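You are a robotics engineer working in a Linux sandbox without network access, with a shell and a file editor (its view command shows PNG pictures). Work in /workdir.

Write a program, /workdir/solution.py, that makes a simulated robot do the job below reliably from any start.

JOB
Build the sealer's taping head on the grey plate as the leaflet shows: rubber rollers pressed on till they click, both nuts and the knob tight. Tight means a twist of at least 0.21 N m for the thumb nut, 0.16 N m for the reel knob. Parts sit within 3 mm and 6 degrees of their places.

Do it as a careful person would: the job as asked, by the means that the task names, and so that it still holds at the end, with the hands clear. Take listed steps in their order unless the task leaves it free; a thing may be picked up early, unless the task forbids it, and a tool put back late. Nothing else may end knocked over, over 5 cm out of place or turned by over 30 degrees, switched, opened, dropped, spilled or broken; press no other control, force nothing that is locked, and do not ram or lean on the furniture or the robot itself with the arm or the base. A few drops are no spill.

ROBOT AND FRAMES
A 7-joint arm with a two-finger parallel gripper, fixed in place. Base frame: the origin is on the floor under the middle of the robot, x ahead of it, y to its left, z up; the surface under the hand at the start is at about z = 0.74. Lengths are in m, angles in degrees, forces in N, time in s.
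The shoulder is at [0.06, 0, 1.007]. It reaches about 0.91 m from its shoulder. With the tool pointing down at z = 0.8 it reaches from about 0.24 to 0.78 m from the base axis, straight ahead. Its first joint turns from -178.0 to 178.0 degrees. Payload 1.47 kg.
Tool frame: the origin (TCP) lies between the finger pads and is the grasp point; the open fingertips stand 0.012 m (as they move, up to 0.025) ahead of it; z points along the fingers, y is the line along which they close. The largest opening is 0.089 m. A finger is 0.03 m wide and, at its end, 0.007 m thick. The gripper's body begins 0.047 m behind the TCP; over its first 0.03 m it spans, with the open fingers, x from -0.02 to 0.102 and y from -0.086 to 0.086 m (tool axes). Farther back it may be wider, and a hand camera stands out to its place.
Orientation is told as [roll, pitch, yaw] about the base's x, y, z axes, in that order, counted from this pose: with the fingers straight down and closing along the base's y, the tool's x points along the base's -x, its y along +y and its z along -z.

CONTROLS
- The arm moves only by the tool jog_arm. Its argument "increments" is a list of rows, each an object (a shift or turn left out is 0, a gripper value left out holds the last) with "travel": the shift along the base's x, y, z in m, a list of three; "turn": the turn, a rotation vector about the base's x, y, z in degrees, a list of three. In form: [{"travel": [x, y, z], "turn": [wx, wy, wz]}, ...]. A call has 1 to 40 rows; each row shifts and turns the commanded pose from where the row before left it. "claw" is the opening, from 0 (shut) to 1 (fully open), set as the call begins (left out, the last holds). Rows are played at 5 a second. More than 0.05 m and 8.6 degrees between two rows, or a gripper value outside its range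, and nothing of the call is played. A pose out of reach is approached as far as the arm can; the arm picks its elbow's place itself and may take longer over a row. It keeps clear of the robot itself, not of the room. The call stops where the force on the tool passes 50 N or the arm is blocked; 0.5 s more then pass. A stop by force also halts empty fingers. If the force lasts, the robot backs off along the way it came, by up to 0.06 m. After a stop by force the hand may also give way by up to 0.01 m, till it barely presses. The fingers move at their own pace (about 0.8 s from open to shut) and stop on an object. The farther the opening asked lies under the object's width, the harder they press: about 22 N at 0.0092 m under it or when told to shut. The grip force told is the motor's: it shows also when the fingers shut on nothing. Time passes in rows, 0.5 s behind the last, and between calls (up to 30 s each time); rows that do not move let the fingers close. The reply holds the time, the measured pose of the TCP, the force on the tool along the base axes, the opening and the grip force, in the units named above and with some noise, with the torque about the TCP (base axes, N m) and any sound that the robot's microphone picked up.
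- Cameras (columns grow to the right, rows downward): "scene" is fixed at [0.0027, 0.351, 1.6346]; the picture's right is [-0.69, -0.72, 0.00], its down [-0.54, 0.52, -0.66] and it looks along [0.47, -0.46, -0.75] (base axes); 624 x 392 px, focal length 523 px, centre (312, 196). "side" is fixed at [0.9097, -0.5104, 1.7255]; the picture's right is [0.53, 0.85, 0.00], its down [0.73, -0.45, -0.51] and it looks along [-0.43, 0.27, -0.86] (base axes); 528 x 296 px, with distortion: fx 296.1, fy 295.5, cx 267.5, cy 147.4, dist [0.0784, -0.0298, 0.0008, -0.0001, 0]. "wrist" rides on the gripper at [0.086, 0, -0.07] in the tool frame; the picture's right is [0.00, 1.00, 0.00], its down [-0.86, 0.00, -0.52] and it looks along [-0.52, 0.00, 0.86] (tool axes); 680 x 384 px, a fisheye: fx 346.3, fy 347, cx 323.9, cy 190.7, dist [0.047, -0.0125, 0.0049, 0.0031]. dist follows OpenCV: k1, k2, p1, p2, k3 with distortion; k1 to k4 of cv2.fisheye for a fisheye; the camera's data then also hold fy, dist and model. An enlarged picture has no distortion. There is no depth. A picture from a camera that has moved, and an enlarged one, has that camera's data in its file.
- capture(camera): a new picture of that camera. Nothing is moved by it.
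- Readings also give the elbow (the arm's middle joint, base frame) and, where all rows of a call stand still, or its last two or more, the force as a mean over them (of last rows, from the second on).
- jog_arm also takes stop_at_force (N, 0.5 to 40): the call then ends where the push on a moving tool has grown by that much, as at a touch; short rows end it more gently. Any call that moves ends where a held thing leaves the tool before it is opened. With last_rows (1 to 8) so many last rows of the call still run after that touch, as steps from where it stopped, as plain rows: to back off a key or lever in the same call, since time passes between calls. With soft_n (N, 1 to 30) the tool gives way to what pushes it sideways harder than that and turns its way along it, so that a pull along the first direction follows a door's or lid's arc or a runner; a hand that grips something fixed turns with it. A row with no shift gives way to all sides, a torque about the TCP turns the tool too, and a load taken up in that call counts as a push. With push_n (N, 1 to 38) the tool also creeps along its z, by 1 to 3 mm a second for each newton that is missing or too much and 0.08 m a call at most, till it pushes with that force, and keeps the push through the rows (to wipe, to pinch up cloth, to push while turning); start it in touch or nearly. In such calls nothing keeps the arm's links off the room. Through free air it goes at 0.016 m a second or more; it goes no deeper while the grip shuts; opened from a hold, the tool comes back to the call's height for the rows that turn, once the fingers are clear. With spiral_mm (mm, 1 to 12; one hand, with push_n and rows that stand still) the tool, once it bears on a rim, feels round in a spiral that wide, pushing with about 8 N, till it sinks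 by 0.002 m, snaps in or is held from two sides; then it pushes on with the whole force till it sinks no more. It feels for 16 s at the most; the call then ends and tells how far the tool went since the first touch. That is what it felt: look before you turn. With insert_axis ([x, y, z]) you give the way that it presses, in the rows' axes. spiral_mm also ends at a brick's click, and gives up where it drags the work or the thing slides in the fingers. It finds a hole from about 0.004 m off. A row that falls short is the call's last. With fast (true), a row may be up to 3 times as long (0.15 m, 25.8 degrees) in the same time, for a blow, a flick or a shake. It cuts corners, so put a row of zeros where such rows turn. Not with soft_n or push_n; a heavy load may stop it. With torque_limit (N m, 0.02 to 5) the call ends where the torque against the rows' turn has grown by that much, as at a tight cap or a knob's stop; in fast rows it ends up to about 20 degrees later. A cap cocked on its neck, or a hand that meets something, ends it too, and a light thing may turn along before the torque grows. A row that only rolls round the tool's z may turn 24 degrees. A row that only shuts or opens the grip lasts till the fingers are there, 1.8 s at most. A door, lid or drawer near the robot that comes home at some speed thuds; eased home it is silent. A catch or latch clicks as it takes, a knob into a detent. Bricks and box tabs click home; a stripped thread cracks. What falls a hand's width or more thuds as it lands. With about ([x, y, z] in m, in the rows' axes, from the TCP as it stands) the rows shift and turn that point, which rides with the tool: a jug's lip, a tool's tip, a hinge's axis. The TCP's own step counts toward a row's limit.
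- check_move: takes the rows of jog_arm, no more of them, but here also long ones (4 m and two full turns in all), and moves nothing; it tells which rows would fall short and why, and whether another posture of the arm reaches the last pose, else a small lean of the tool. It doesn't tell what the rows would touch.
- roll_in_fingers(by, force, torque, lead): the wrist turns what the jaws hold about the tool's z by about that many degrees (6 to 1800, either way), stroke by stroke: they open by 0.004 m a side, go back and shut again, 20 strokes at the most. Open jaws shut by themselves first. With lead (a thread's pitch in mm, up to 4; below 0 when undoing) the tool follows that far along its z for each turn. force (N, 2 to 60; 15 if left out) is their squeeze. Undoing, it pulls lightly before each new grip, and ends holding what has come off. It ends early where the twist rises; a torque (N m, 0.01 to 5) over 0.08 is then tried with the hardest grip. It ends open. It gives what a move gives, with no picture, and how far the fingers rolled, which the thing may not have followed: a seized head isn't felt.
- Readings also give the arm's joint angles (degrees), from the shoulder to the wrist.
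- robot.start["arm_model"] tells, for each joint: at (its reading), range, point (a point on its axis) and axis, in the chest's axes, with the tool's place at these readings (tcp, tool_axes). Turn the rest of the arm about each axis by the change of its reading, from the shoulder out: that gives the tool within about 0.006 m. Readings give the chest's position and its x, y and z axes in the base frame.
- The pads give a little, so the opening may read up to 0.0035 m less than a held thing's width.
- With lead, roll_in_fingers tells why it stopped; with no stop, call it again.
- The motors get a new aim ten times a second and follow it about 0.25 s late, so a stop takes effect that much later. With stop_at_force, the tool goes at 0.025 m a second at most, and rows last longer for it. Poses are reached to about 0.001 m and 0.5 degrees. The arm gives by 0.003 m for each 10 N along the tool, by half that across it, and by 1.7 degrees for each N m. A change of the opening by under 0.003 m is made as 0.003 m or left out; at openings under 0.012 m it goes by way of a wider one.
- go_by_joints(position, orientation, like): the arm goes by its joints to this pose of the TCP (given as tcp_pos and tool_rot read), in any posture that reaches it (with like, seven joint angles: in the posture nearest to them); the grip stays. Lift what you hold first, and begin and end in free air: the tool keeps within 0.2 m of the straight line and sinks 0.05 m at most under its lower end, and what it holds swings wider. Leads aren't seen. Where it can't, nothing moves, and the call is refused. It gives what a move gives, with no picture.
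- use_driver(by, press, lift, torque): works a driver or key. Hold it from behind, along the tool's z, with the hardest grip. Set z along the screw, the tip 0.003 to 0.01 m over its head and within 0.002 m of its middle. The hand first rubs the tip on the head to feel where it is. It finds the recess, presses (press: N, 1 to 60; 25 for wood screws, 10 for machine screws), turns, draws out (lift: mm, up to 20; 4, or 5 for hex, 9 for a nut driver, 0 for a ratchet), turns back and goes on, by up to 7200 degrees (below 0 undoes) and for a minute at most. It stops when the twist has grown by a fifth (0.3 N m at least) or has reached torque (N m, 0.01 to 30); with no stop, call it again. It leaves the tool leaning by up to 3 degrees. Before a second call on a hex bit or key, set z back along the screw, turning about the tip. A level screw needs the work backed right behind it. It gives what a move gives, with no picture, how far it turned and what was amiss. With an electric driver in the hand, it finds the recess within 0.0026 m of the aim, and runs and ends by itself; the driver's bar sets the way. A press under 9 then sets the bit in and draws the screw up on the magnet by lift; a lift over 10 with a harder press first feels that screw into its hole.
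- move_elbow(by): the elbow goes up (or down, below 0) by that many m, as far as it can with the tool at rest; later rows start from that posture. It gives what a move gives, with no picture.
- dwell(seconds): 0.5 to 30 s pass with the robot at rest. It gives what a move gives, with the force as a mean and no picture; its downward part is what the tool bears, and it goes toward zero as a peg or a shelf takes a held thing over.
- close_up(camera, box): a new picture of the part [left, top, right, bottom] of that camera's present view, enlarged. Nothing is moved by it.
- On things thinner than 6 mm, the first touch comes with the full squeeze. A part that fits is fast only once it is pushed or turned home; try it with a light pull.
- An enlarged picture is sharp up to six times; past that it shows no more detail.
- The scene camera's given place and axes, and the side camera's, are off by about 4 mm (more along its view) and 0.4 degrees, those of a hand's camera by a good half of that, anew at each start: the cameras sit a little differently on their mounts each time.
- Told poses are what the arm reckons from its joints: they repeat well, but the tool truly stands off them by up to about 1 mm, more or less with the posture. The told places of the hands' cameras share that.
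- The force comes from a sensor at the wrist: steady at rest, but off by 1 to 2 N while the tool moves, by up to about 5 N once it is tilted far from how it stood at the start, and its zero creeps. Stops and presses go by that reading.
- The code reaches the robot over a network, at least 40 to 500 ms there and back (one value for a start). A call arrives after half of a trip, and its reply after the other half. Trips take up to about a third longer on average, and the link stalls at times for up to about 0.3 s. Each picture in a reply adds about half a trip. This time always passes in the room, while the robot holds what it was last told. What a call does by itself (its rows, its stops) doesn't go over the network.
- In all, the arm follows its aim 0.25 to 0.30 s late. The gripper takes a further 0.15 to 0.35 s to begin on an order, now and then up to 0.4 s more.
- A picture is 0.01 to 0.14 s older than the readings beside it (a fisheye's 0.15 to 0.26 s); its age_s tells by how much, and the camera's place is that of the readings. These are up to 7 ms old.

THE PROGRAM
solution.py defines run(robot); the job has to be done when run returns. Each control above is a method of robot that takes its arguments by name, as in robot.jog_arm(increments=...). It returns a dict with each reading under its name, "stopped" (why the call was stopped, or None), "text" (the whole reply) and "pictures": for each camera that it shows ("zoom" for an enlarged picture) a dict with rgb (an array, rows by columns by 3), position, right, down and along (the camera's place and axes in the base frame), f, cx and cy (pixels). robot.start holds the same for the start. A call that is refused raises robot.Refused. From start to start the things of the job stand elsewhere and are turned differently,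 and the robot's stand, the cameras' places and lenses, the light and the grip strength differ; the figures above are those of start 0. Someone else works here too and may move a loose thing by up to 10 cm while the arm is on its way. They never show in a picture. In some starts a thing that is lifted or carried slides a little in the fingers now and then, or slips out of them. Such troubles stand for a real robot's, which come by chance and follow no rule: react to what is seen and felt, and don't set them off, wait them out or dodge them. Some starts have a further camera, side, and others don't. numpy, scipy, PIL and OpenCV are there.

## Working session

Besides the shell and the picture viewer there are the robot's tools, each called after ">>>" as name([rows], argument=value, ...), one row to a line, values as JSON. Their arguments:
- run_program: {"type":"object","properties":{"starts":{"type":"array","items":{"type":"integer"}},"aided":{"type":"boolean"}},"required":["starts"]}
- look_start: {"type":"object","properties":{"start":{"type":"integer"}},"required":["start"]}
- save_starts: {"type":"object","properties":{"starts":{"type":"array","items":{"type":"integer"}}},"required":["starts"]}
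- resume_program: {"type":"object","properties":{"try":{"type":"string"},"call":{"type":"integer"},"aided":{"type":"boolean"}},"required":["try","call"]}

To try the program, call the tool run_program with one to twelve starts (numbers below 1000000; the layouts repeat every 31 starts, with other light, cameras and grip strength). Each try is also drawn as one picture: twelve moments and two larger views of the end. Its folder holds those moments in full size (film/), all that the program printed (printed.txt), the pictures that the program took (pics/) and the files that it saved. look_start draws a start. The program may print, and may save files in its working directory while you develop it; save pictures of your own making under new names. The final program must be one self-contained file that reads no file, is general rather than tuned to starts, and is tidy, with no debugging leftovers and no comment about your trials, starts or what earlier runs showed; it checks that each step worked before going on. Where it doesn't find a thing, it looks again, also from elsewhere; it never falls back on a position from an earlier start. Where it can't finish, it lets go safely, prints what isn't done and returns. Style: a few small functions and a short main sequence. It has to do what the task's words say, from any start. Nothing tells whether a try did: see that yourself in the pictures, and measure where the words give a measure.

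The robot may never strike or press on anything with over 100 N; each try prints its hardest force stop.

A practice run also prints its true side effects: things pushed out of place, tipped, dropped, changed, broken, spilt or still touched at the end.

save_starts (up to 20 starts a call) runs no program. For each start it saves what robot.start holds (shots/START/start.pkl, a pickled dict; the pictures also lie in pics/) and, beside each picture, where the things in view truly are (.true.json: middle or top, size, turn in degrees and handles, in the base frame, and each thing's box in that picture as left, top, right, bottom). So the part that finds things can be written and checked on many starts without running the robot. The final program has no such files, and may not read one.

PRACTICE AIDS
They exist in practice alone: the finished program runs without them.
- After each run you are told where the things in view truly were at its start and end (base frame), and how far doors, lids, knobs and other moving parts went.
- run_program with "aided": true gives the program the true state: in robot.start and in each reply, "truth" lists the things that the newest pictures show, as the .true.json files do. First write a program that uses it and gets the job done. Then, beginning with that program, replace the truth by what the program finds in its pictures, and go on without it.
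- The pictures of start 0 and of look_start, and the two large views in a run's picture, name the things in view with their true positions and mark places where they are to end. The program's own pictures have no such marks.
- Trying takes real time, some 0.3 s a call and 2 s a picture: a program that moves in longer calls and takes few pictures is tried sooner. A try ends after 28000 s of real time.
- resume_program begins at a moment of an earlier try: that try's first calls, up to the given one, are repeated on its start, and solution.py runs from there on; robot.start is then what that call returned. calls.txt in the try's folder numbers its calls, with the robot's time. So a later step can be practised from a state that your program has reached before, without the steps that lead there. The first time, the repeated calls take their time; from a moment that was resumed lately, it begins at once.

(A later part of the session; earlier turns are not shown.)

```bash
cd /workdir; cat m_plan.py m_bench.py
```

```text
# ---------------------------------------------------------------- planning grasps

PAD, CARRY = 11 * MM, TABLE + 0.115
ANY = tuple(range(0, 360, 15))
Grip = namedtuple('Grip', 'frame width spare shift', defaults=(16 * MM, 0))
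Plan = namedtuple('Plan', 'grip place tool goal')


def across(height, width, spins=(0,), aside=0):
    """Grips that close across a part's axis (mm, degrees)."""
    return [Grip(pose((0, 0, height * MM), (0, 0, spin)) @ DOWN @ pose((0, aside * MM, 0)), width * MM) for spin in spins]


def endwise(length):
    return [Grip(pose((0, 0, length / 2 * MM), (90, 0, 0)), length * MM)]


GRIPS = {'long arm': across(45, 18, ANY), 'short arm': across(45, 18, ANY), 'knurled roller': across(44, 22),
         'guide roller': across(44, 19), 'spacer': across(47, 16), 'cover': across(13.5, 40, (0, 180)), 'nut': across(14, 27.5),
         'red roller': across(37, 34), 'black roller': across(37, 34), 'brush': across(37, 34, (90, 270)),
         'hub': across(58, 22, ANY), 'tape': across(41, 19, aside=44.5) + across(41, 19, aside=-44.5), 'knob': across(16, 39)}
OTHER_GRIPS = {'knurled roller': endwise(55), 'guide roller': endwise(55), 'spacer': endwise(58), 'red roller': endwise(50),
               'black roller': endwise(50), 'nut': across(10, 27.5), 'knob': across(13, 39),
               'brush': endwise(48) + across(37, 34, aside=-8) + across(37, 34, (180,), 8),
               'cover': across(18, 3, (0, 180), 18.5) + across(18, 3, (0, 180), -18.5)}
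TO_LET_GO = 8 * MM


def awkward_grips(kind):
    """Grips for a part that has fallen or is hemmed in: the fingers open less, and may stand to one side."""
    return [grip._replace(spare=10 * MM, shift=shift * MM) for grip in GRIPS[kind] + OTHER_GRIPS.get(kind, []) for shift in (0, -7, 7)]


def likenesses(kind):
    """The turns that leave a part as it was."""
    spins = [pose(turn=(0, 0, spin)) for spin in (ANY if kind in ROUND else [0])]
    end_for_end = pose((0, 0, SHAPES[kind][0].z0 + SHAPES[kind][0].z1), (0, 180, 0))
    return spins + [spin @ end_for_end for spin in spins if kind in TUBES + ('tape', 'brush')]


@cache
def hand_boxes(opening):
    """Middles and half sizes of boxes around the hand, in the tool frame; the first two are the fingertips."""
    wide = opening / 2 / MM + 45
    solids = finger_solids(opening) + [box(-20, 20, -wide, wide, -77, -47), box(0, 118, -30, 30, -125, -50),
                                       box(-40, 40, -65, 65, -170, -77), box(-68, 0, -28, 28, -155, -78),
                                       box(-48, 48, -48, 48, -290, -170)]
    return np.array([[(s.x, s.y, (s.z0 + s.z1) / 2), (s.a, s.b, (s.z1 - s.z0) / 2)] for s in solids]).transpose(1, 0, 2)


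def undersides(tool, opening):
    """How low each of the hand's boxes comes."""
    middles, halves = hand_boxes(opening)
    return apply(tool, middles)[:, 2] - halves @ abs(tool[2, :3])


def gap(tool, opening, points):
    """The distance from the hand to the nearest of the points (30 mm at most)."""
    middles, halves = hand_boxes(opening)
    local = apply(inv(tool), points)
    local = local[((local > (middles - halves).min(0) - 0.03) & (local < (middles + halves).max(0) + 0.03)).all(1)]
    return np.linalg.norm(np.maximum(abs(local[:, None] - middles) - halves, 0), axis=2).min(initial=0.03)


def forearm_gap(arm, joints, points):
    _, pivots, axes = arm.forward(joints)
    middles = pivots[5] - np.linspace(0, 0.3, 7)[:, None] * axes[4]
    tall = points[points[:, 2] > middles[:, 2].min() - 0.09]
    return min(middles[:, 2].min() - TABLE, np.linalg.norm(tall[:, None] - middles, axis=2).min(initial=1)) - 0.06


def tilt(T):
    return np.degrees(np.arccos(min(abs(T[2, 2]), 1)))


def merit(arm, tool, opening, points, floor):
    """How good a pose is to take or leave a part in (roomy, upright, easy to reach); not above zero if it won't do."""
    room = undersides(tool, opening)[2:].min() - floor - 2 * MM
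    room = room > 0 and min(room, gap(tool, opening, points[points[:, 2] > floor + MM]))
    joints = [arm.solve(raised(tool, height)) for height in (0, CARRY - floor + 0.015)] if room > 1.5 * MM else [None]
    if any(q is None for q in joints) or abs(joints[0] - joints[1]).max() > 50 or forearm_gap(arm, joints[0], points) < 5 * MM:
        return 0
    strain = 0.3 * tilt(tool) + 40 * abs(tool[2, 1]) + (joints[0][4] / 50) ** 2 + (joints[0][6] / 70) ** 2
    return 30 + 12 * np.log(min(room, 12 * MM) / MM) - strain


def clear_of_floors(hold, width, rests):
    """The tool's pose on a part, slid along the pads till the fingers clear the floor in each rest; None if it leans too far."""
    for place, floor in rests:
        tool = place @ hold
        if tool[2, 2] > -0.45 or abs(tool[2, 1]) > 0.55:
            return None
        up = tool[2, :3] * (1, 0, 1)
        hold = hold @ pose(up / (up @ up) * max(floor - undersides(tool, width)[:2].min(), 0))
    return hold if all(undersides(place @ hold, width)[2:].min() > floor + 4 * MM for place, floor in rests) else None


def grasps(arm, thing, grips, leans, goal, points):
    """The ways to take a part that will also do for leaving it as it rests in the goal, each with its worth."""
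    floor, later = bottom(thing.kind, thing.pose), (goal, bottom(thing.kind, goal))
    places = [thing.pose @ likeness for likeness in likenesses(thing.kind)]
    for grip, lean in product(grips, leans):
        reach, opening = finger_reach(grip.width), grip.width + grip.spare
        centred = grip.frame @ pose(turn=(0, lean, 0)) @ pose((grip.shift, 0, PAD - reach))
        for place in places:
            hold = clear_of_floors(centred, grip.width, [later, (place, floor + 2 * MM)])
            if hold is None:
                continue
            x, _, z = apply(inv(hold), grip.frame[:3, 3])
            depth, tool = min(0.015 - abs(x), reach - z, 8 * MM) / MM, place @ hold
            if depth > -1 and gap(hold, opening, cloud(thing.kind)) > MM:
                value = merit(arm, tool, opening, points, floor) + depth - 8
                if value > 0:
                    yield value / (1 + sum(abs(tool - other).max() < 0.3 for other in thing.shunned)), Plan(grip, place, tool, None)


def best_goal(arm, kind, grip, held, goals, points, suits=lambda index: True):
    """The merit of the best suitable goal for a part that is held in this way, and that goal."""
    values = [merit(arm, goal @ inv(held), grip.width + TO_LET_GO, points, bottom(kind, goal)) for goal in goals]
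    return next(((values[k], goals[k]) for k in np.argsort(values)[::-1] if values[k] > 0 and suits(k)), (0, None))


def plan(arm, thing, grips, leans, goals, points, suits=lambda index: True):
    """The best way to take a part and bring it to one of the goals, or None."""
    ways = sorted(grasps(arm, thing, grips, leans, goals[0], points), key=lambda pair: -pair[0]) if goals else []
    found, record = None, 0
    for value, way in ways[:30]:
        if value > record + 2:
            other, goal = best_goal(arm, thing.kind, way.grip, inv(way.tool) @ way.place, goals, points, suits)
            if min(value, other) > record:
                found, record = way._replace(goal=goal), min(value, other)
    return found


def ways_to_rest(kind):
    return sorted(RESTS.get(kind, [UPRIGHT]) + [(0, -90, 0)] * (kind in ROUND), key=np.linalg.norm)


def free_places(arm, kind, turn, table, points):
    """Poses for a part on bare table, well inside its edges and within easy reach."""
    def leeway(spots):
        return np.minimum(taken.query(spots[:, :2])[0], table.margin(spots) - 0.04)

    taken, spots, goals = cKDTree(points[:, :2]), np.insert(np.mgrid[-1:1:0.015, -1:1:0.015].reshape(2, -1).T, 2, TABLE, 1), []
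    spots = spots[abs(np.hypot(*(spots - arm.shoulder)[:, :2].T) - 0.48) < 0.17]
    worth = leeway(spots)
    for _ in range(6):
        spot = spots[worth.argmax()]
        worth[np.linalg.norm(spots - spot, axis=1) < 0.08] = -1
        goals += [pose(spot, (0, 0, yaw)) @ resting(kind, turn) for yaw in range(0, 360, 30)]
    return [goal for goal in goals if leeway(apply(goal, some(cloud(kind), 200))).min() > 0.018]


def plan_regrasp(arm, thing, table, points, seats):
    """A way to stand a part up ready for its seat; or to lay it so that it can be stood up next; or just to move it."""
    def leads_on(goal):
        moved = Thing(kind, goal)
        if goal[2, 2] > 0.99:
            return not seats or plan(arm, moved, GRIPS[kind], [0], seats, points)
        return any(value > 25 for value, _ in grasps(arm, moved, GRIPS[kind], (30, -30, 60, -60), pose(), points))

    kind = thing.kind
    for choosy, turn in product((True, False), ways_to_rest(kind)):
        goals = free_places(arm, kind, turn, table, points)
        suits = cache(lambda index: not choosy or leads_on(goals[index]))
        for grips, every in ((GRIPS[kind], 10 if any(turn) else 5), (awkward_grips(kind), 15)):
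            found = plan(arm, thing, grips, range(-180, 180, every), goals, points, suits)
            if found:
                return found
    return None


# ---------------------------------------------------------------- the leaflet's steps

Step = namedtuple('Step', 'kind base seat tip yaws')


def step(kind, at, height, tip, yaws=ANY, base='plate'):
    """A part, its seat on the plate or on an arm (mm), the height of the pin's tip, and the turns that it may have."""
    return Step(kind, base, pose(np.array([*at, height]) * MM), (tip - height) * MM, yaws)


STEPS = [step('long arm', ROW[1], DECK, 68, [-99]), step('short arm', ROW[4], DECK, 68, [-78]),
         step('knurled roller', ROW[2], DECK, 68), step('guide roller', ROW[3], DECK, 68),
         step('spacer', ROW[0], DECK, 88), step('spacer', ROW[5], DECK, 88),
         step('cover', (-62.65, 45), DECK + 58, 88, [0, 180]),
         step('nut', ROW[0], DECK + 63, 88), step('nut', ROW[5], DECK + 63, 88),
         step('red roller', (92, 0), 7.3, 60, base='long arm'), step('black roller', (74, 0), 7.3, 60, base='short arm'),
         step('brush', (-63.7, -30), DECK, 36, [0]), step('hub', SPINDLE, DECK, 87, [0, 90, 180, 270]),
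         step('tape', SPINDLE, DECK + 3, DECK + 45), step('knob', SPINDLE, DECK + 64, 87)]


# ---------------------------------------------------------------- the bench as it has been seen

BEARINGS = np.arange(-72, 97, 12)
STOCK = [kind for kind in TONES for _ in range({'plate': 0, 'nut': 2, 'spacer': 2}.get(kind, 1))]


class Bench:
    """The things on the table, the one in the fingers, and the ways between them."""

    def __init__(self, robot):
        self.hand = Hand(robot)
        self.arm, self.things, self.doubted, self.first_views, self.misses = self.hand.arm, [], [], [], 0
        self.load = self.held = self.grip = self.table = None
        self.rounds = cycle((0.53, 0.48, 0.56, 0.43, 0.6))

    def others(self, thing):
        return [other for other in self.things if other is not thing]

    def obstacles(self, thing):
        fixed = [self.arm.column] + ([self.table.wall] if self.table else [])
        return np.vstack([other.points for other in self.others(thing)] + fixed)

    def get(self, kind):
        return next(thing for thing in self.things if thing.kind == kind)

    def over(self, bearing, radius, height):
        """The tool upright at this place, with its camera on the far side."""
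        return pose((*self.arm.shoulder[:2], height), (0, 0, bearing)) @ pose((radius, 0, 0), (0, 0, 180)) @ DOWN

    def carried(self, tool):
        """Points of the fingertips and of what they hold."""
        points = apply(self.held, some(cloud(self.load.kind), 300)) if self.load else np.zeros((0, 3))
        return apply(tool, np.vstack([points, (0, 0, 0.025)]))

    def aloft(self, tool):
        lowest = min(undersides(tool, self.hand.opening).min(), self.carried(tool)[:, 2].min())
        return raised(tool, max(CARRY - lowest, 0))

    def is_clear(self, route, points):
        """Whether the hand and its load pass everything on a route through these postures."""
        opening, tree = self.hand.opening, cKDTree(points)
        for start, end in zip(route, route[1:]):
            for joints in np.linspace(start, end, 20)[1:-1]:
                tool = self.arm.forward(joints)[0]
                room = min(gap(tool, opening, points), tree.query(self.carried(tool))[0].min(), forearm_gap(self.arm, joints, points))
                if room < 0.015 or self.aloft(tool)[2, 3] > tool[2, 3] + 0.02:
                    return False
        return True

    def rise(self):
        if self.aloft(self.hand.aim)[2, 3] > self.hand.aim[2, 3] + 3 * MM:
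            self.hand.reach(self.aloft(self.hand.aim))

    def travel(self, goal):
        """Go up, over everything, and down to the goal."""
        self.rise()
        top, points = self.aloft(goal), self.obstacles(self.load)
        leave, enter = (self.over(self.arm.bearing(T[:3, 3]), 0.45, TABLE + 0.25) for T in (self.hand.pose, goal))
        for stops in ([top], [leave, top], [enter, top], [leave, enter, top]):
            postures = [self.arm.solve(stop) for stop in stops]
            if any(joints is None for joints in postures):
                raise Trouble('the place is out of reach')
            if self.is_clear([self.hand.joints, *postures], points[points[:, 2] > TABLE + 0.05]):
                break
        for stop, joints in zip(stops, postures):
            self.hand.fly(stop, joints)
        self.hand.reach(goal)

    def scan(self, bearings, radius=0.53):
        """Views from high up at these bearings, as far as the table goes and there is room."""
        views, points = [], self.obstacles(self.load)
        for bearing in sorted(bearings, reverse=bool(self.arm.bearing(self.hand.pose[:3, 3]) > np.mean(bearings))):
            tool = self.over(bearing, radius, TABLE + 0.32) @ pose(turn=(20, 0, 0)) @ pose(turn=(0, 0, -90))
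            if not self.table or self.table.margin(tool[:3, 3]) > -0.17 and gap(tool, WIDEST, points) > 0.025:
                self.travel(tool)
                views.append(self.hand.look())
        return views

    def around(self, point):
        """The bearings from which a thing is in view that lies up to a hand's length from this point."""
        width = np.degrees(0.15 / np.hypot(*(point - self.arm.shoulder)[:2])) + 12
        return BEARINGS[abs(BEARINGS - np.clip(self.arm.bearing(point), BEARINGS[0], BEARINGS[-1])) < width]

    def layers(self, views):
        return Layers(views, self.hand.mount, self.table.white)

    def calibrate(self, plate):
        """Look at the plate with the hand turned four ways, to learn how the camera sits on it."""
        spot, views = apply(plate.pose, (-0.06, 0.02, 0)), []
        radius = min(np.hypot(*(spot - self.arm.shoulder)[:2]), 0.58)
        for twist, height in ((-135, 0.23), (-45, 0.135), (45, 0.23), (135, 0.135)):
            self.travel(self.over(self.arm.bearing(spot), radius, TABLE + height) @ pose(turn=(0, 0, twist)))
            views.append(self.hand.look())
        fits = [fit(views, nudged(self.hand.told_mount, (0, 0, z)), Thing('plate', nudged(plate.pose, (x, y, 0))),
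                    (5, 5, 0.3, 0.05, 0.05, 2), (6, 4, 2.5, 1.5, 1, 1, 0.7), mount_spread=(3, 3, 4, 0.3, 0.3, 0.3))
                for x, y, z in product((-6, 0, 6), (-9, -4.5, 0, 4.5, 9), (-5, 0, 5))]
        plate.pose, mount, share = max(fits, key=lambda result: result[2])
        if share < 0.28:
            raise Trouble('the plate is not where it was seen')
        self.hand.mount = mount

    def note(self, layers, kind):
        """Take down the likeliest place of a thing, if it is likely at all."""
        self.things += [thing for score, thing in locate(layers, self.table, kind, self.things)[:1] if score > 1.05]

    def survey(self):
        """Find the table, then the plate, and then everything else."""
        self.things, views = [], self.scan(BEARINGS[BEARINGS > -15], next(self.rounds))
        self.table = Table(Layers(views, self.hand.mount, rungs=1))
        self.first_views = views + self.scan(BEARINGS[BEARINGS <= -15])
        self.note(self.layers(self.first_views), 'plate')
        if not self.things:
            raise Trouble('the plate is not to be seen')
        self.calibrate(self.get('plate'))
        layers = self.layers(self.first_views)
        for kind in STOCK:
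            self.note(layers, kind)

    def follow(self, base, place):
        """Move a base to a newly measured pose, and with the plate everything that is fitted on it."""
        change = place @ inv(base.pose)
        for thing in self.things:
            if thing is base or thing.fitted and base.kind == 'plate':
                thing.pose = change @ thing.pose

    def find_plate_again(self):
        plate = self.get('plate')
        for _, found in locate(self.layers(self.scan(self.around(plate.middle))), self.table, 'plate', [])[:1]:
            self.follow(plate, found.pose @ pose(turn=(0, 0, 180 * (found.pose[:3, 0] @ plate.pose[:3, 0] < 0))))

    def from_two_sides(self, thing):
        """Enlarged pictures of a thing from its left and its right, from as near as there is room."""
        views, points, bearing = [], self.obstacles(thing), self.arm.bearing(thing.middle)
        radius = np.clip(np.hypot(*(thing.middle - self.arm.shoulder)[:2]), 0.35, 0.64)
        for twist in (90, -90):
            tools = [self.over(bearing, min(radius, far), TABLE + height) @ pose(turn=(0, 0, twist))
                     for far, height in ((0.64, 0.15), (0.54, 0.2), (0.45, 0.28))]
            self.travel(next((tool for tool in tools if gap(tool, WIDEST, points) > 0.02), tools[-1]))
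            views.append(self.hand.look_closely(thing.outline))
        return views

    def examine(self, thing):
        """Measure a part from two sides, however it lies; returns whether it is there."""
        def rested(guess):
            share, found = settle(guess, views, mount, others, (7, 4, 3, 2), loose=4)
            rest = Thing(thing.kind, at_rest(found, others))
            hovering = min(abs(bottom(thing.kind, found.pose) - floor_under(found, others)), 5 * MM)
            return share - 0.03 * hovering / MM, rest

        views, mount, others = self.from_two_sides(thing), self.hand.mount, self.others(thing)
        turns = [pose()] + mistaken_for(thing.kind)
        share, found = top(rested(guess) for turn in turns for guess in round_about(thing.kind, thing.pose @ turn, 8 * MM))
        thing.sure = share * min(in_sight(found, views, mount, others) + 0.25, 1) > 0.8 * enough(thing.kind)
        if thing.sure:
            thing.pose = settle(found, views, mount, others, (3, 2))[1].pose
        return thing.sure

    def search(self, kind, bearings, least):
        """Scan for a part, and examine the likeliest places: rather those that look new and have not failed before."""
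        views = self.scan(bearings, next(self.rounds))
        found = [(score - 0.4 * looks_the_same(thing, self.hand.mount, views, self.first_views), thing)
                 for score, thing in locate(self.layers(views), self.table, kind, self.things)]
        for _ in range(3):
            score, thing = top([(least, None)] + [(score - 0.35 * sum(map(thing.is_like, self.doubted)), thing) for score, thing in found])
            if thing and self.examine(thing):
                return self.things.append(thing)
            self.doubted += [thing] * 2 if thing else []

    def lose(self, thing):
        """A part is not where it was: look for it nearby."""
        self.things.remove(thing)
        self.doubted.append(thing)
        self.search(thing.kind, self.around(thing.middle), least=1.05)

    def spare(self, kind):
        """The nearest loose part of this kind; if none is known, the whole table is searched."""
        loose = [thing for thing in self.things if thing.kind == kind and not thing.fitted]
        if not loose:
            self.search(kind, BEARINGS - 6, least=0)
        return min(loose, key=lambda thing: np.linalg.norm(thing.middle - self.hand.pose[:3, 3]), default=None)
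```

```bash
cd /workdir; cat m_act.py; cat t_log.py t_drop.py t_skip.py sh.sh br.sh off.py tmp/ed.py
```

```text
# ---------------------------------------------------------------- handling the parts

TORQUES = {'nut': 0.32, 'knob': 0.25}
PITCH = 1.25
ENOUGH = 0.33  # the share of a part's edges that a picture must bear out


def outline_points(thing):
    return apply(thing.pose, some(cloud(thing.kind), 300))


def confirm(bench, thing, reaches):
    """Look closely at a resting part and correct its pose; returns the correction."""
    def fitted(place, *how):
        guess = Thing(thing.kind, place)
        return settle(guess, [view], bench.hand.mount, bench.others(thing), *how), guess.pose

    before, view = thing.pose, bench.hand.look_closely(outline_points(thing))
    share, place = fitted(before, reaches)
    if share < 0.6:
        starts = [pose((x, y, 0)) @ before for x, y in product((-0.011, 0, 0.011), repeat=2)]
        again = max((fitted(start, (7, 4, 2.5, 1.5), propped) for start in starts for propped in (False, True)), key=lambda pair: pair[0])
        share, place = again if again[0] > max(share + 0.15, 0.55) else (share, place)
    if thing.kind in TORQUES and tilt(before) < 45:
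        borne, overturned = fitted(place @ pose((0, 0, SHAPES[thing.kind][0].z1), OVERTURNED), (6, 4, 2.5, 1.5))
        if borne > max(share + 0.1, ENOUGH):
            thing.pose = overturned
            raise Trouble(f'the {thing.kind} lies the other way up')
    if share < ENOUGH:
        bench.lose(thing)
        raise Trouble(f'the {thing.kind} is not where it was')
    thing.pose = place
    if apart(pose(thing.middle) @ pose(turn=rotation_of(place @ inv(before))), pose(apply(before, cloud(thing.kind).mean(0)))) > 0.012:
        raise Trouble(f'the {thing.kind} has shifted')
    return place @ inv(before)


def take(bench, thing, way):
    """Take hold of a part, looking at it on the way down and again before the fingers close."""
    hand, (grip, place, tool, _) = bench.hand, way
    thing.shunned.append(tool)
    hand.grip(grip.width + grip.spare)
    bench.travel(raised(tool, 0.08))
    for reaches in ((6, 4, 2.5, 1.5), (3, 2, 1.5)):
        change = confirm(bench, thing, reaches)
        place, tool = change @ place, change @ tool
        hand.reach(raised(tool, hand.aim[2, 3] - tool[2, 3]), stop_at_force=6)
        hand.reach(tool, stop_at_force=6)
    hand.grip(0)
    if abs(hand.opening - grip.width + MM) > 4 * MM:
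        raise Trouble(f'the fingers did not close on the {thing.kind}')
    bench.load, bench.grip, bench.held = thing, grip, inv(hand.pose) @ place
    bench.held[1, 3] -= (bench.held @ grip.frame)[1, 3]
    thing.shunned.pop()


def look_at_load(bench, target):
    """Measure how the part sits in the fingers, where it may have slid; returns the view, which also shows the target."""
    hand, thing = bench.hand, bench.load
    thing.pose, pads = hand.pose @ bench.held, hand.pose @ pose((0, 0, finger_reach(hand.opening) - PAD))
    view = hand.look_closely(np.vstack([outline_points(thing), target]))
    place, _, share = fit([view], hand.mount, thing, (1, 0.5, 0.15, 0.3, 0.4, 0.4), (3, 2, 1.2, 0.8), pivot=pads)
    share += 0.1
    for down, turn in ((0, 0), (6, 0), (3, 9), (3, -9), (12, 0), (6, 20), (6, -20)):
        guess = Thing(thing.kind, pads @ pose((0, 0, down * MM), (0, turn, 0)) @ inv(pads) @ thing.pose)
        slid, _, borne = fit([view], hand.mount, guess, (3, 0.5, 4, 0.5, 6, 1), (7, 4, 2.5, 1.5, 1, 0.8), pivot=pads)
        if borne > share:
            place, share = slid, borne
    thing.pose, bench.held = place, inv(hand.pose) @ place
    return view


def let_go(bench):
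    if bench.load:
        bench.load.pose = bench.hand.pose @ bench.held
    opening = bench.grip.width if bench.load else bench.hand.opening
    bench.load = None
    bench.hand.grip(opening + TO_LET_GO)


def set_down(bench, goal):
    """Stand or lay the held part on the table."""
    hand, thing = bench.hand, bench.load
    bench.travel(raised(goal @ inv(bench.held), 0.04))
    look_at_load(bench, goal[:3, 3])
    tool = goal @ inv(bench.held)
    hand.reach(raised(tool, 0.02), stop_at_force=6)
    hand.move(raised(tool, -0.005), stride=0.003, stop_at_force=4)
    if hand.pose[2, 3] > tool[2, 3] + 8 * MM:
        raise Trouble('something is in the way on the table')
    let_go(bench)
    thing.pose = goal
    bench.rise()


def nudges(kind):
    """Small changes of place to try when a part meets its pin's tip."""
    size = 1.0 if kind in TORQUES else 1.5
    return [pose(), pose()] + [pose(turn=(0, 0, turn)) @ pose((size * ring * MM, 0, 0)) @ pose(turn=(0, 0, -turn))
                               for ring, every in ((1, 60), (1.9, 45)) for turn in range(0, 360, every)]


def take_aim(bench, step, seat):
    """From just over the pin, measure the part and its base; returns whether the base was seen there."""
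    hand, base = bench.hand, bench.get(step.base)
    hover = raised(base.pose @ seat @ inv(bench.held), step.tip + 0.018)
    if np.hypot(*(hover - hand.aim)[:2, 3]) < 0.02:
        hand.reach(hover)
    else:
        bench.travel(hover)
    view = look_at_load(bench, raised(base.pose @ seat, step.tip - 0.015)[:3, 3])
    spread = (1, 1, 0.03, 0.01, 0.01, 0.1 if step.base == 'plate' else 1)
    place, _, share = fit([view], hand.mount, base, spread, (3, 2, 1, 0.7), bench.others(base))
    if share > ENOUGH:
        bench.follow(base, place)
    return share > ENOUGH


def holds_fast(hand):
    """Try the held part with a light pull."""
    return bool(hand.move(raised(hand.aim, 5 * MM), stride=MM, stop_at_force=4))


def thread_takes(hand):
    """Give a nut its first part of a turn; returns whether it then holds."""
    turn = min(150, hand.arm.high[6] - hand.joints[6])
    hand.move(hand.aim @ pose((0, 0, PITCH * MM * turn / 360), (0, 0, turn)), torque_limit=0.1)
    return holds_fast(hand)


def put_on(bench, step, goal):
    """Bring the held part down over its pin till it sits, or till its thread has taken; returns its seat."""
    hand, base = bench.hand, bench.get(step.base)
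    seat, threaded = inv(base.pose) @ goal, step.kind in TORQUES
    short = step.tip - 3 * MM if threaded else 2.5 * MM if step.base == 'plate' else 0.02
    for count, nudge in enumerate(nudges(step.kind)):
        if not take_aim(bench, step, seat) and count == 0:
            bench.find_plate_again()
            continue
        tool, hand.sounds = base.pose @ seat @ nudge @ inv(bench.held), ''
        if threaded and (tilt(tool) > 3 or abs(bench.held[0, 3]) > 3 * MM):
            raise Trouble(f'the {step.kind} sits askew in the fingers')
        hand.reach(raised(tool, step.tip + 3 * MM))
        hand.move(raised(tool, -4 * MM), stride=0.005, stop_at_force=8 if threaded else 10)
        if hand.pose[2, 3] - tool[2, 3] < short and (not threaded or thread_takes(hand)):
            return base.pose @ seat
        hand.reach(raised(hand.aim, tool[2, 3] + step.tip + 0.018 - hand.aim[2, 3]))
    raise Trouble(f'the {step.kind} does not go on')


def tighten(hand, kind):
    """Roll a nut down its thread; returns whether it came tight."""
    for _ in range(8):
        stopped = hand.do('roll_in_fingers', by=1800, force=20, torque=TORQUES[kind], lead=PITCH)
        if stopped:
            felt = re.search(r'(\d+\.\d+) N m', stopped)
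            return float(felt[1]) > 0.8 * TORQUES[kind] if felt else 'torque asked for' in stopped
    return False


def press_home(hand, goal):
    """Press a rubber roller down with the fingertips, astride its pin; returns whether it clicked."""
    spin, opening = np.degrees(np.arctan2(-hand.aim[0, 1], hand.aim[1, 1])), 0.014
    tool = pose(goal[:3, 3] + (0, 0, 0.05 + finger_reach(opening)), (0, 0, spin)) @ DOWN
    for _ in range(2):
        if 'snap' not in hand.sounds:
            hand.reach(raised(hand.aim, tool[2, 3] + 0.025 - hand.aim[2, 3]))
            hand.grip(opening)
            hand.reach(raised(tool, 0.025))
            hand.move(raised(tool, -0.018), stride=0.002, stop_at_force=36)
    return 'snap' in hand.sounds


def height_over_seat(bench, thing, goal):
    """Look at a part that was let go; returns how far it stands proud, or None if it is not on its pin."""
    bench.hand.reach(raised(bench.hand.aim, 0.05))
    thing.pose = goal
    view = bench.hand.look_closely(outline_points(thing))
    fits = [fit([view], bench.hand.mount, Thing(thing.kind, raised(goal, height)), (0.5, 0.5, 3, 0.3, 0.3, 1), (4, 3, 2, 1.5),
                bench.others(thing)) for height in (0, 8 * MM)]
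    place, _, share = max(fits, key=lambda result: result[2])
    return place[2, 3] - goal[2, 3] if share > ENOUGH else None


def fix_in_place(bench, step, thing, goal):
    """Put the held part on, fasten it and check it; returns whether it is fitted."""
    hand, again = bench.hand, np.linalg.norm(thing.pose[:3, 3] - goal[:3, 3]) < 0.016
    if not (again and holds_fast(hand)):
        goal = put_on(bench, step, goal)
    firm = step.kind in TORQUES and tighten(hand, step.kind)
    let_go(bench)
    firm = firm or step.base != 'plate' and press_home(hand, goal)
    height = height_over_seat(bench, thing, goal)
    if height is None and not firm:
        bench.lose(thing)
        raise Trouble(f'the {step.kind} is not on its pin')
    thing.fitted = (firm or step.kind not in TORQUES) and (again or (height or 0) < 3.5 * MM)
    if not thing.fitted:
        thing.pose = raised(goal, height)
    return thing.fitted


def make_ready(bench, thing, seats):
    """Move a part to where it can be taken upright, or else a loose neighbour out of its way."""
    near = cKDTree(thing.points)
    distance = {other: near.query(other.points)[0].min() for other in bench.things if other.kind in GRIPS and not other.fitted}
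    for part in sorted(distance, key=distance.get):
        way = distance[part] < 0.05 and plan_regrasp(bench.arm, part, bench.table, bench.obstacles(part), seats * (part is thing))
        if way:
            take(bench, part, way)
            return set_down(bench, way.goal)
    bench.lose(thing)
    raise Trouble(f'there is no room to take the {thing.kind}')


def fit_part(bench, step):
    """One try at a step; returns whether the part is fitted."""
    thing, base = bench.spare(step.kind), bench.get(step.base)
    seats = [base.pose @ step.seat @ pose(turn=(0, 0, yaw)) for yaw in step.yaws]
    way = plan(bench.arm, thing, GRIPS[thing.kind], [0], seats, bench.obstacles(thing))
    if not way:
        make_ready(bench, thing, seats)
        return False
    take(bench, thing, way)
    return fix_in_place(bench, step, thing, way.goal)


def recover(bench):
    """After a trouble: put down what is still held, or look for what has fallen."""
    hand, thing = bench.hand, bench.load
    if thing and hand.reading['grip_force'] > 3 and hand.opening > bench.grip.width / 2:
        points = bench.obstacles(thing)
        for turn in ways_to_rest(thing.kind):
            goals = free_places(bench.arm, thing.kind, turn, bench.table, points)
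            value, goal = best_goal(bench.arm, thing.kind, bench.grip, bench.held, goals, points)
            if value > 0:
                return set_down(bench, goal)
        lower(bench)
    let_go(bench)
    bench.rise()
    if thing:
        bench.lose(thing)


def lower(bench):
    """Bring the held part straight down till it touches."""
    drop = bench.carried(bench.hand.aim)[:, 2].min() - TABLE
    bench.hand.move(raised(bench.hand.aim, -drop), stop_at_force=4)


def keep_trying(bench, action, tries):
    """Whether an action came off, with the bench put in order after each trouble."""
    troubled = False
    for _ in range(tries):
        try:
            if troubled:
                recover(bench)
            troubled = False
            if action() in (None, True):
                return True
        except (Trouble, ValueError) as why:
            print('trouble:', why)
            troubled = True
    return False


def run(robot):
    bench, left = Bench(robot), list(STEPS)
    if keep_trying(bench, bench.survey, 3):
        while left and keep_trying(bench, lambda: fit_part(bench, left[0]), 14):
            left.pop(0)
    if not keep_trying(bench, lambda: recover(bench), 3) and bench.load:
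        keep_trying(bench, lambda: (lower(bench), let_go(bench), bench.rise())[-1], 1)
    print('not done: ' + ', '.join(step.kind for step in left) if left else 'the taping head is built')


import pickle, time as _time, sys as _sys
np.set_printoptions(precision=1, suppress=True, linewidth=220)
LOG = open('log.txt', 'w', buffering=1); CALLS = [0]; TRUTH = [None]; BENCH = [None]
def log(*a): print(f'{CALLS[0]:4d}', *a, file=LOG)
def vec(T): return np.r_[T[:3, 3] / MM, rotation_of(T)]
_print = print
def print(*a, **k):
    if k: return _print(*a, **k)
    log('!!', *a)
    if isinstance(a[-1], ValueError):
        import traceback; log(traceback.format_exc())
    if a[0] != 'trouble:': _print(*a)
_STD = ('clock','tcp_pos','tool_rot','force','torque','gripper_width','grip_force','joint angles','elbow','chest position','chest axes')
class _Robot:
    def __init__(s, r): s.r, s.start, s.Refused = r, r.start, r.Refused
    def __getattr__(s, name):
        def call(**k):
            CALLS[0] += 1
            try: r = getattr(s.r, name)(**k)
            except s.Refused as e: CALLS[0] -= 1; log('    REFUSED', name, e); raise
            if r.get('truth'): TRUTH[0] = r['truth']
            if 'tcp_pos' in r and name not in ('capture', 'close_up'):
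                extra = [l[:110] for l in r['text'].split('\n') if l.split(':')[0] not in _STD and not l.startswith(('joints allow', 'stopped in', 'truth', 'mean force', 'strokes')) and l.strip()]
                if r['stopped'] or name == 'roll_in_fingers' or k.get('claw') == 0 or r.get('heard'):
                    log('   ', name[:4], 's%s' % k['stop_at_force'] if 'stop_at_force' in k else 'shut' if k.get('claw') == 0 else '', 'F', np.array(r['force']), 'z %.1f w %.1f g %.0f' % (r['tcp_pos'][2] * 1e3 - 740, r['gripper_width'] * 1e3, r['grip_force']), re.sub(r'the force on the tool changed.*|; the commanded.*|stopped in ', '', r['stopped'] or '')[:80], r.get('heard') or '', r.get('fingers rolled') or '')
            return r
        return call
def draw(v, mount, things, name):
    im = v.data['rgb'].copy()
    for kind, P, colour in things:
        tc = inv(v.tool @ mount) @ P
        p, _ = edges(SHAPES[kind], inv(tc)[:3, 3], .002); p = p[~hidden(apply(mount @ tc, p), mount[:3, 3], v.fingers, .0007)]
        for u in project(v.data, apply(tc, p)):
            if v.inside(u): cv2.circle(im, (int(u[0] * 8), int(u[1] * 8)), 7, colour, -1, cv2.LINE_AA, 3)
    cv2.imwrite(name, im[..., ::-1])
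_fit = fit
def fit(views, mount, thing, spread, reaches, others=(), pivot=None, mount_spread=None):
    P, M, share = _fit(views, mount, thing, spread, reaches, others, pivot, mount_spread)
    f = _sys._getframe(1); who = f.f_code.co_name
    if who == 'settle' and f.f_back.f_back.f_code.co_name == 'fitted' and FIRST: who = 'confirm'; del FIRST[:]
    SHARES.append(share)
    if who == 'look_at_load' and spread[0] == 1 or who in ('confirm', 'calibrate', 'take_aim', 'height_over_seat'):
        pv = thing.pose if pivot is None else pivot
        if who in ('calibrate', 'take_aim'): log('  fit', who, thing.kind, vec(inv(pv) @ P @ inv(thing.pose) @ pv), '%.2f' % share, vec(inv(mount) @ M) if mount_spread else '', versus(thing.kind, P))
        draw(views[0], M, [(thing.kind, P, (255, 0, 255))], f'f{CALLS[0]:04d}_{who}_{thing.kind.split()[0]}.jpg')
        pickle.dump(([(v.data, v.tool, 2 * (abs(v.fingers[1].y) - v.fingers[1].b)) for v in views], mount, thing.kind, thing.pose, spread, reaches, [(o.kind, o.pose) for o in others], pivot), open(f'f{CALLS[0]:04d}_{who}_{thing.kind.split()[0]}.pkl', 'wb')) if DUMP else 0
    return P, M, share
FIRST = []; _confirm = confirm
def confirm(bench, thing, reaches):
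    FIRST.append(1); n, m, P = len(SHARES), thing.middle, thing.pose; del CANDS[:]
    try: return _confirm(bench, thing, reaches)
    finally:
        S = SHARES[n:n + 20 if SHARES[n] < .6 else n + 2]; S = S if thing.kind in TORQUES and len(S) in (2, 20) else S[:19] + [0] if len(S) > 2 else S[:1] + [0]
        log('  conf', thing.kind, (thing.middle - m) / MM, rotation_of(thing.pose @ inv(P)), '%.2f' % S[0], 'multi %.2f' % max(S[1:-1]) if len(S) > 2 else '', 'flip %.2f' % S[-1] if S[-1] else '', versus(thing.kind, thing.pose))
SHARES = []; DUMP = True; T0 = _time.time()
NAMES={'taping head plate':'plate','long swing arm':'long arm','short swing arm':'short arm','spacer tube':'spacer','wiping brush':'brush','cover plate':'cover','reel hub':'hub','parcel tape roll':'tape','thumb nut':'nut','reel knob':'knob'}
def versus(kind, P):
    T = [t for t in TRUTH[0] or [] if NAMES.get(t['name'], t['name']) == kind or t['name'] == 'rubber roller' and kind in ('red roller', 'black roller')]
    if not T: return ''
    c = apply(P, (cloud(kind).min(0) + cloud(kind).max(0)) / 2); t = min(T, key=lambda t: np.linalg.norm(c - t['centre'])); d = (t['centre'] - c) / MM
    return f"TRUE {d} tilt {t['tilt']}/{tilt(P):.0f}" if abs(d).max() > 3 or abs(min(t['tilt'], 180 - t['tilt']) - tilt(P)) > 2 or kind in TORQUES and (t['tilt'] > 135) != (P[2, 2] < -.7) else ''
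_locate = locate; _settle = settle; _guesses = guesses; CANDS = []
def guesses(*a):
    r = _guesses(*a); CANDS.extend([q, None, None] for q, _ in r); return r
def settle(thing, *a):
    share = _settle(thing, *a)
    for c in CANDS:
        if c[1] is None: c[1:] = share, thing; break
    return share
def locate(layers, table, kind, *a):
    del CANDS[:]; t = _locate(layers, table, kind, *a); C = sorted(((q + 1.5 * s, c) for q, s, c in CANDS), key=lambda p: -p[0]); del CANDS[:]
    if not t or BENCH[0] or C[0][0] < 1.5 or versus(kind, t.pose): log('  locate', kind, bool(t), [(round(float(q), 2), c.middle / MM, round(tilt(c.pose))) for q, c in C[:2]], versus(kind, t.pose) if t else '')
    return t
_take = take
def take(bench, thing, way):
    log('TAKE', thing.kind, thing.middle / MM, 'tilt %.0f/%.0f' % (tilt(way.tool), np.degrees(np.arccos(thing.pose[2, 2].clip(-1, 1)))), '>%.0f/%.0f' % (tilt(way.goal @ inv(way.place) @ way.tool), tilt(way.goal)), 'awk%.0f' % (way.grip.width / MM) if way.grip.spare < .012 else '', bench.arm.solve(way.tool).round())
    _take(bench, thing, way)
_look_at_load = look_at_load
def look_at_load(bench, target):
    before = bench.held; v = _look_at_load(bench, target); d = vec(bench.held @ inv(before))
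    log('  load', bench.load.kind, d, '%.2f' % SHARES[-8], '%.2f' % max(SHARES[-7:]), versus(bench.load.kind, bench.load.pose))
    draw(v, bench.hand.mount, [(bench.load.kind, bench.load.pose, (255, 0, 255))], f'f{CALLS[0]:04d}_load_{bench.load.kind.split()[0]}.jpg')
    return v
_hos = height_over_seat
def height_over_seat(bench, thing, goal):
    h = _hos(bench, thing, goal); log('  seat', thing.kind, h if h is None else '%.1f' % (h / MM), '%.2f' % max(SHARES[-2:]), versus(thing.kind, goal)); return h
_fit_part = fit_part
def fit_part(bench, step):
    BENCH[0] = bench; h = bench.hand
    pickle.dump((h.mount, h.told_mount, vars(bench.table), [(t.kind, t.pose, t.fitted) for t in bench.things], [s is step for s in STEPS].index(True)), open(f'state{CALLS[0]:04d}.pkl', 'wb'))
    log('STEP', step.kind, 'clock %.0f wall %.0f cpu %.0f' % (h.reading['clock'], _time.time() - T0, _time.process_time()))
    return _fit_part(bench, step)
_find = Bench.find_missing
def _find_missing(self, views, **k):
    pickle.dump((self.hand.mount, vars(self.table), [(v.data, v.tool, self.hand.opening) for v in views], [(t.kind, t.pose) for t in self.things]), open(f'scan{CALLS[0]:04d}.pkl', 'wb'))
    if not BENCH[0]: log('  table', vec(self.table.pose), self.table.white * 100, len(views))
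    _find(self, views, **k)
Bench.find_missing = _find_missing
_run = run
RESUME = None
def run(robot):
    robot = _Robot(robot)
    try:
        if RESUME:
            mount, told, table, things, k = pickle.loads(RESUME)
            def survey(b):
                b.hand.mount, b.hand.told_mount, b.table = mount, told, Table.__new__(Table); vars(b.table).update(table)
                for kind, P, fitted in things: b.things.append(Thing(kind, P)); b.things[-1].fitted = fitted
            Bench.survey = survey; del STEPS[:k]
        _run(robot)
    except Exception:
        import traceback; log(traceback.format_exc()); _print("CRASH")
    log('END wall %.0f' % (_time.time() - T0))


import os
START = int(os.getcwd().split('start')[-1]); RNG = np.random.default_rng(START); DROPPED = set()
_take2 = take
def take(bench, thing, way):
    _take2(bench, thing, way); h = bench.hand
    if START % 31 in (11, 15) or id(thing) in DROPPED or thing.kind in DROPPED or tilt(way.tool) > 5: return
    DROPPED.add(thing.kind)
    if RNG.random() < (.85 if thing.kind in ('nut', 'knob', 'brush', 'short arm') else .15):
        a, lean, z = RNG.uniform(0, 6.3), RNG.uniform(4, 14), RNG.uniform(.05, .1)
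        h.move(raised(h.aim, z)); h.move(h.aim @ pose(turn=(lean * np.cos(a), lean * np.sin(a), 0))); h.grip(way.grip.width + .008); h.grip(way.grip.width + .02); h.move(raised(h.aim, .02)); h.grip(0)
        raise Trouble('DROP %s from %.0f' % (thing.kind, z * 1e3))
_keep = keep_trying
def keep_trying(bench, action, tries):
    ok = _keep(bench, action, tries)
    if not ok and tries > 5: log('!! GAVE UP'); _keep(bench, lambda: recover(bench), 2)
    return ok or tries > 5


def tighten(hand, kind): return True
_hos2 = height_over_seat
def height_over_seat(bench, thing, goal):
    h = _hos2(bench, thing, goal); return 0 if thing.kind in TORQUES else h
#!/bin/bash
# compact log
sed -e "s/  */ /g; s/\[ /[/g; s/ \]/]/g; s/-0\. /0 /g; s/\. / /g; s/\.\]/]/g; s/array//g; s/the force on the tool changed.*//; s/; the commanded.*//; s/ *$//" "$1/log.txt"
#!/bin/bash
# troubles only
for d in "$@"; do echo "== $d $(grep -c TAKE $d/log.txt) takes, $(grep -c 's10 \|s8 ' $d/log.txt) stops, $(grep END $d/log.txt | cut -c1-40)"; ./sh.sh $d | awk '/STEP/{k=$3" "$4} /!!|REFUSED|locate|Error|seat.*(None|TRUE)|conf.*(multi|TRUE)|TAKE.*(awk|\/[1-9])/{print substr($0,1,150) " <" k ">"}'; done
from tools import *
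exec(''.join(open(f'/workdir/{n}.py').read() for n in ['v_core','v_parts','v_fit','v_find','v_search','m_arm','m_plan','m_bench','m_act']))
np.set_printoptions(precision=2,suppress=True,linewidth=200)
def vec(T): return np.r_[T[:3,3]/MM,rotation_of(T)]
def pic(path):
    d=json.load(open(path+'.json')); d['rgb']=np.ascontiguousarray(rd(path+'.png')); return d
def draw(v,mount,things,step=.0015):
    im=v.data['rgb'].copy()
    for S,P in things:
        tc=inv(v.tool@mount)@P
        p,_=edges(S,inv(tc)[:3,3],step); p=p[~hidden(apply(mount@tc,p),mount[:3,3],v.fingers,.0007)]
        for u in project(v.data,apply(tc,p)):
            if v.inside(u): cv2.circle(im,(int(u[0]*8),int(u[1]*8)),7,(255,0,255),-1,cv2.LINE_AA,3)
    return im
def survey(n):
    M,L=pickle.load(open(glob.glob(f'/workdir/runs/*_start{n}/log.pkl')[-1],'rb')); return M,[View(*l) for l in L]
def ortho(views,M,z,lo,hi,res):
    x,y=np.meshgrid(np.arange(lo[0],hi[0],res),np.arange(hi[1],lo[1],-res)); P=np.dstack([x,y,x*0+z])
    out=np.zeros((*x.shape,3),np.uint8); best=np.full(x.shape,1e9)
    for v in views:
        C=v.tool@M; u=project(v.data,apply(inv(C),P)); d=np.linalg.norm(P-C[:3,3],axis=2)+np.where(v.inside(u)&(u[...,1]<245),0,1e9)
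        im=cv2.remap(v.data['rgb'],u.astype(np.float32),None,cv2.INTER_LINEAR); m=d<best; out[m]=im[m]; best[m]=d[m]
    return out
NAMES={'taping head plate':'plate','long swing arm':'long arm','short swing arm':'short arm','knurled roller':'knurled roller','guide roller':'guide roller','spacer tube':'spacer','wiping brush':'brush','cover plate':'cover','reel hub':'hub','parcel tape roll':'tape','rubber roller':'roller','thumb nut':'nut','reel knob':'knob'}
def truth(n):
    T=[]
    for f in glob.glob(f'/workdir/shots/{n%31}/pics/*.true.json'):
        for t in json.load(open(f))['things']:
            if not any(t['name']==u['name'] and t['centre']==u['centre'] for u in T): T.append(t)
    out=[]
    for t in T:
        k=NAMES[t['name']]
        if t['tilt']>45:
            H={'roller':50,'spacer':58}.get(k,55)
            P=pose(t['centre'],(0,0,t['yaw']+90))@pose(turn=(0,90,0))@pose((0,0,-H/2000))
        else:
            P=pose((*t['centre'][:2],t['foot_top_z'][0]),(0,0,t['yaw']))@pose({'long arm':(-.046,0,0),'short arm':(-.037,0,0),'brush':(0,.008,0)}.get(k,(0,0,0)))
        out.append((k,P))
    return out
def calibrated(n):
    M0,V=survey(n); T=truth(n); P=[p for k,p in T if k=='plate'][0]
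    near=sorted(V,key=lambda v:np.linalg.norm(v.tool[:2,3]-P[:2,3]))[:5]
    P,M,sh=fit(near,M0,Thing('plate',P),(.3,.3,.01,.05,.05,2),(8,5,3,2,1.5,1,1),mount_spread=(3,3,4,.3,.3,.3))
    return M0,M,V,T
def dump(path):
    V,M,kind,P,spread,reaches,others,pivot=pickle.load(open(path,'rb'))
    return [View(*v) for v in V],M,Thing(kind,P),spread,reaches,[Thing(*o) for o in others],pivot

def camera_pose(p): return frame([p[k] for k in ('right','down','along')],p['position'])
def table_of(d):
    t=Table.__new__(Table); vars(t).update(d); return t
def scanned(path):
    M,tb,V,things=pickle.load(open(path,'rb')); return M,table_of(tb),[View(*v) for v in V],[Thing(*t) for t in things]
def sub(path, old, new):
    s=open(path).read(); assert s.count(old)==1,(path,old,s.count(old)); open(path,'w').write(s.replace(old,new))
def cut(path, start, end, new):
    s=open(path).read(); i=s.index(start); j=s.index(end,i) if end else len(s); open(path,'w').write(s[:i]+new+s[j:])
```

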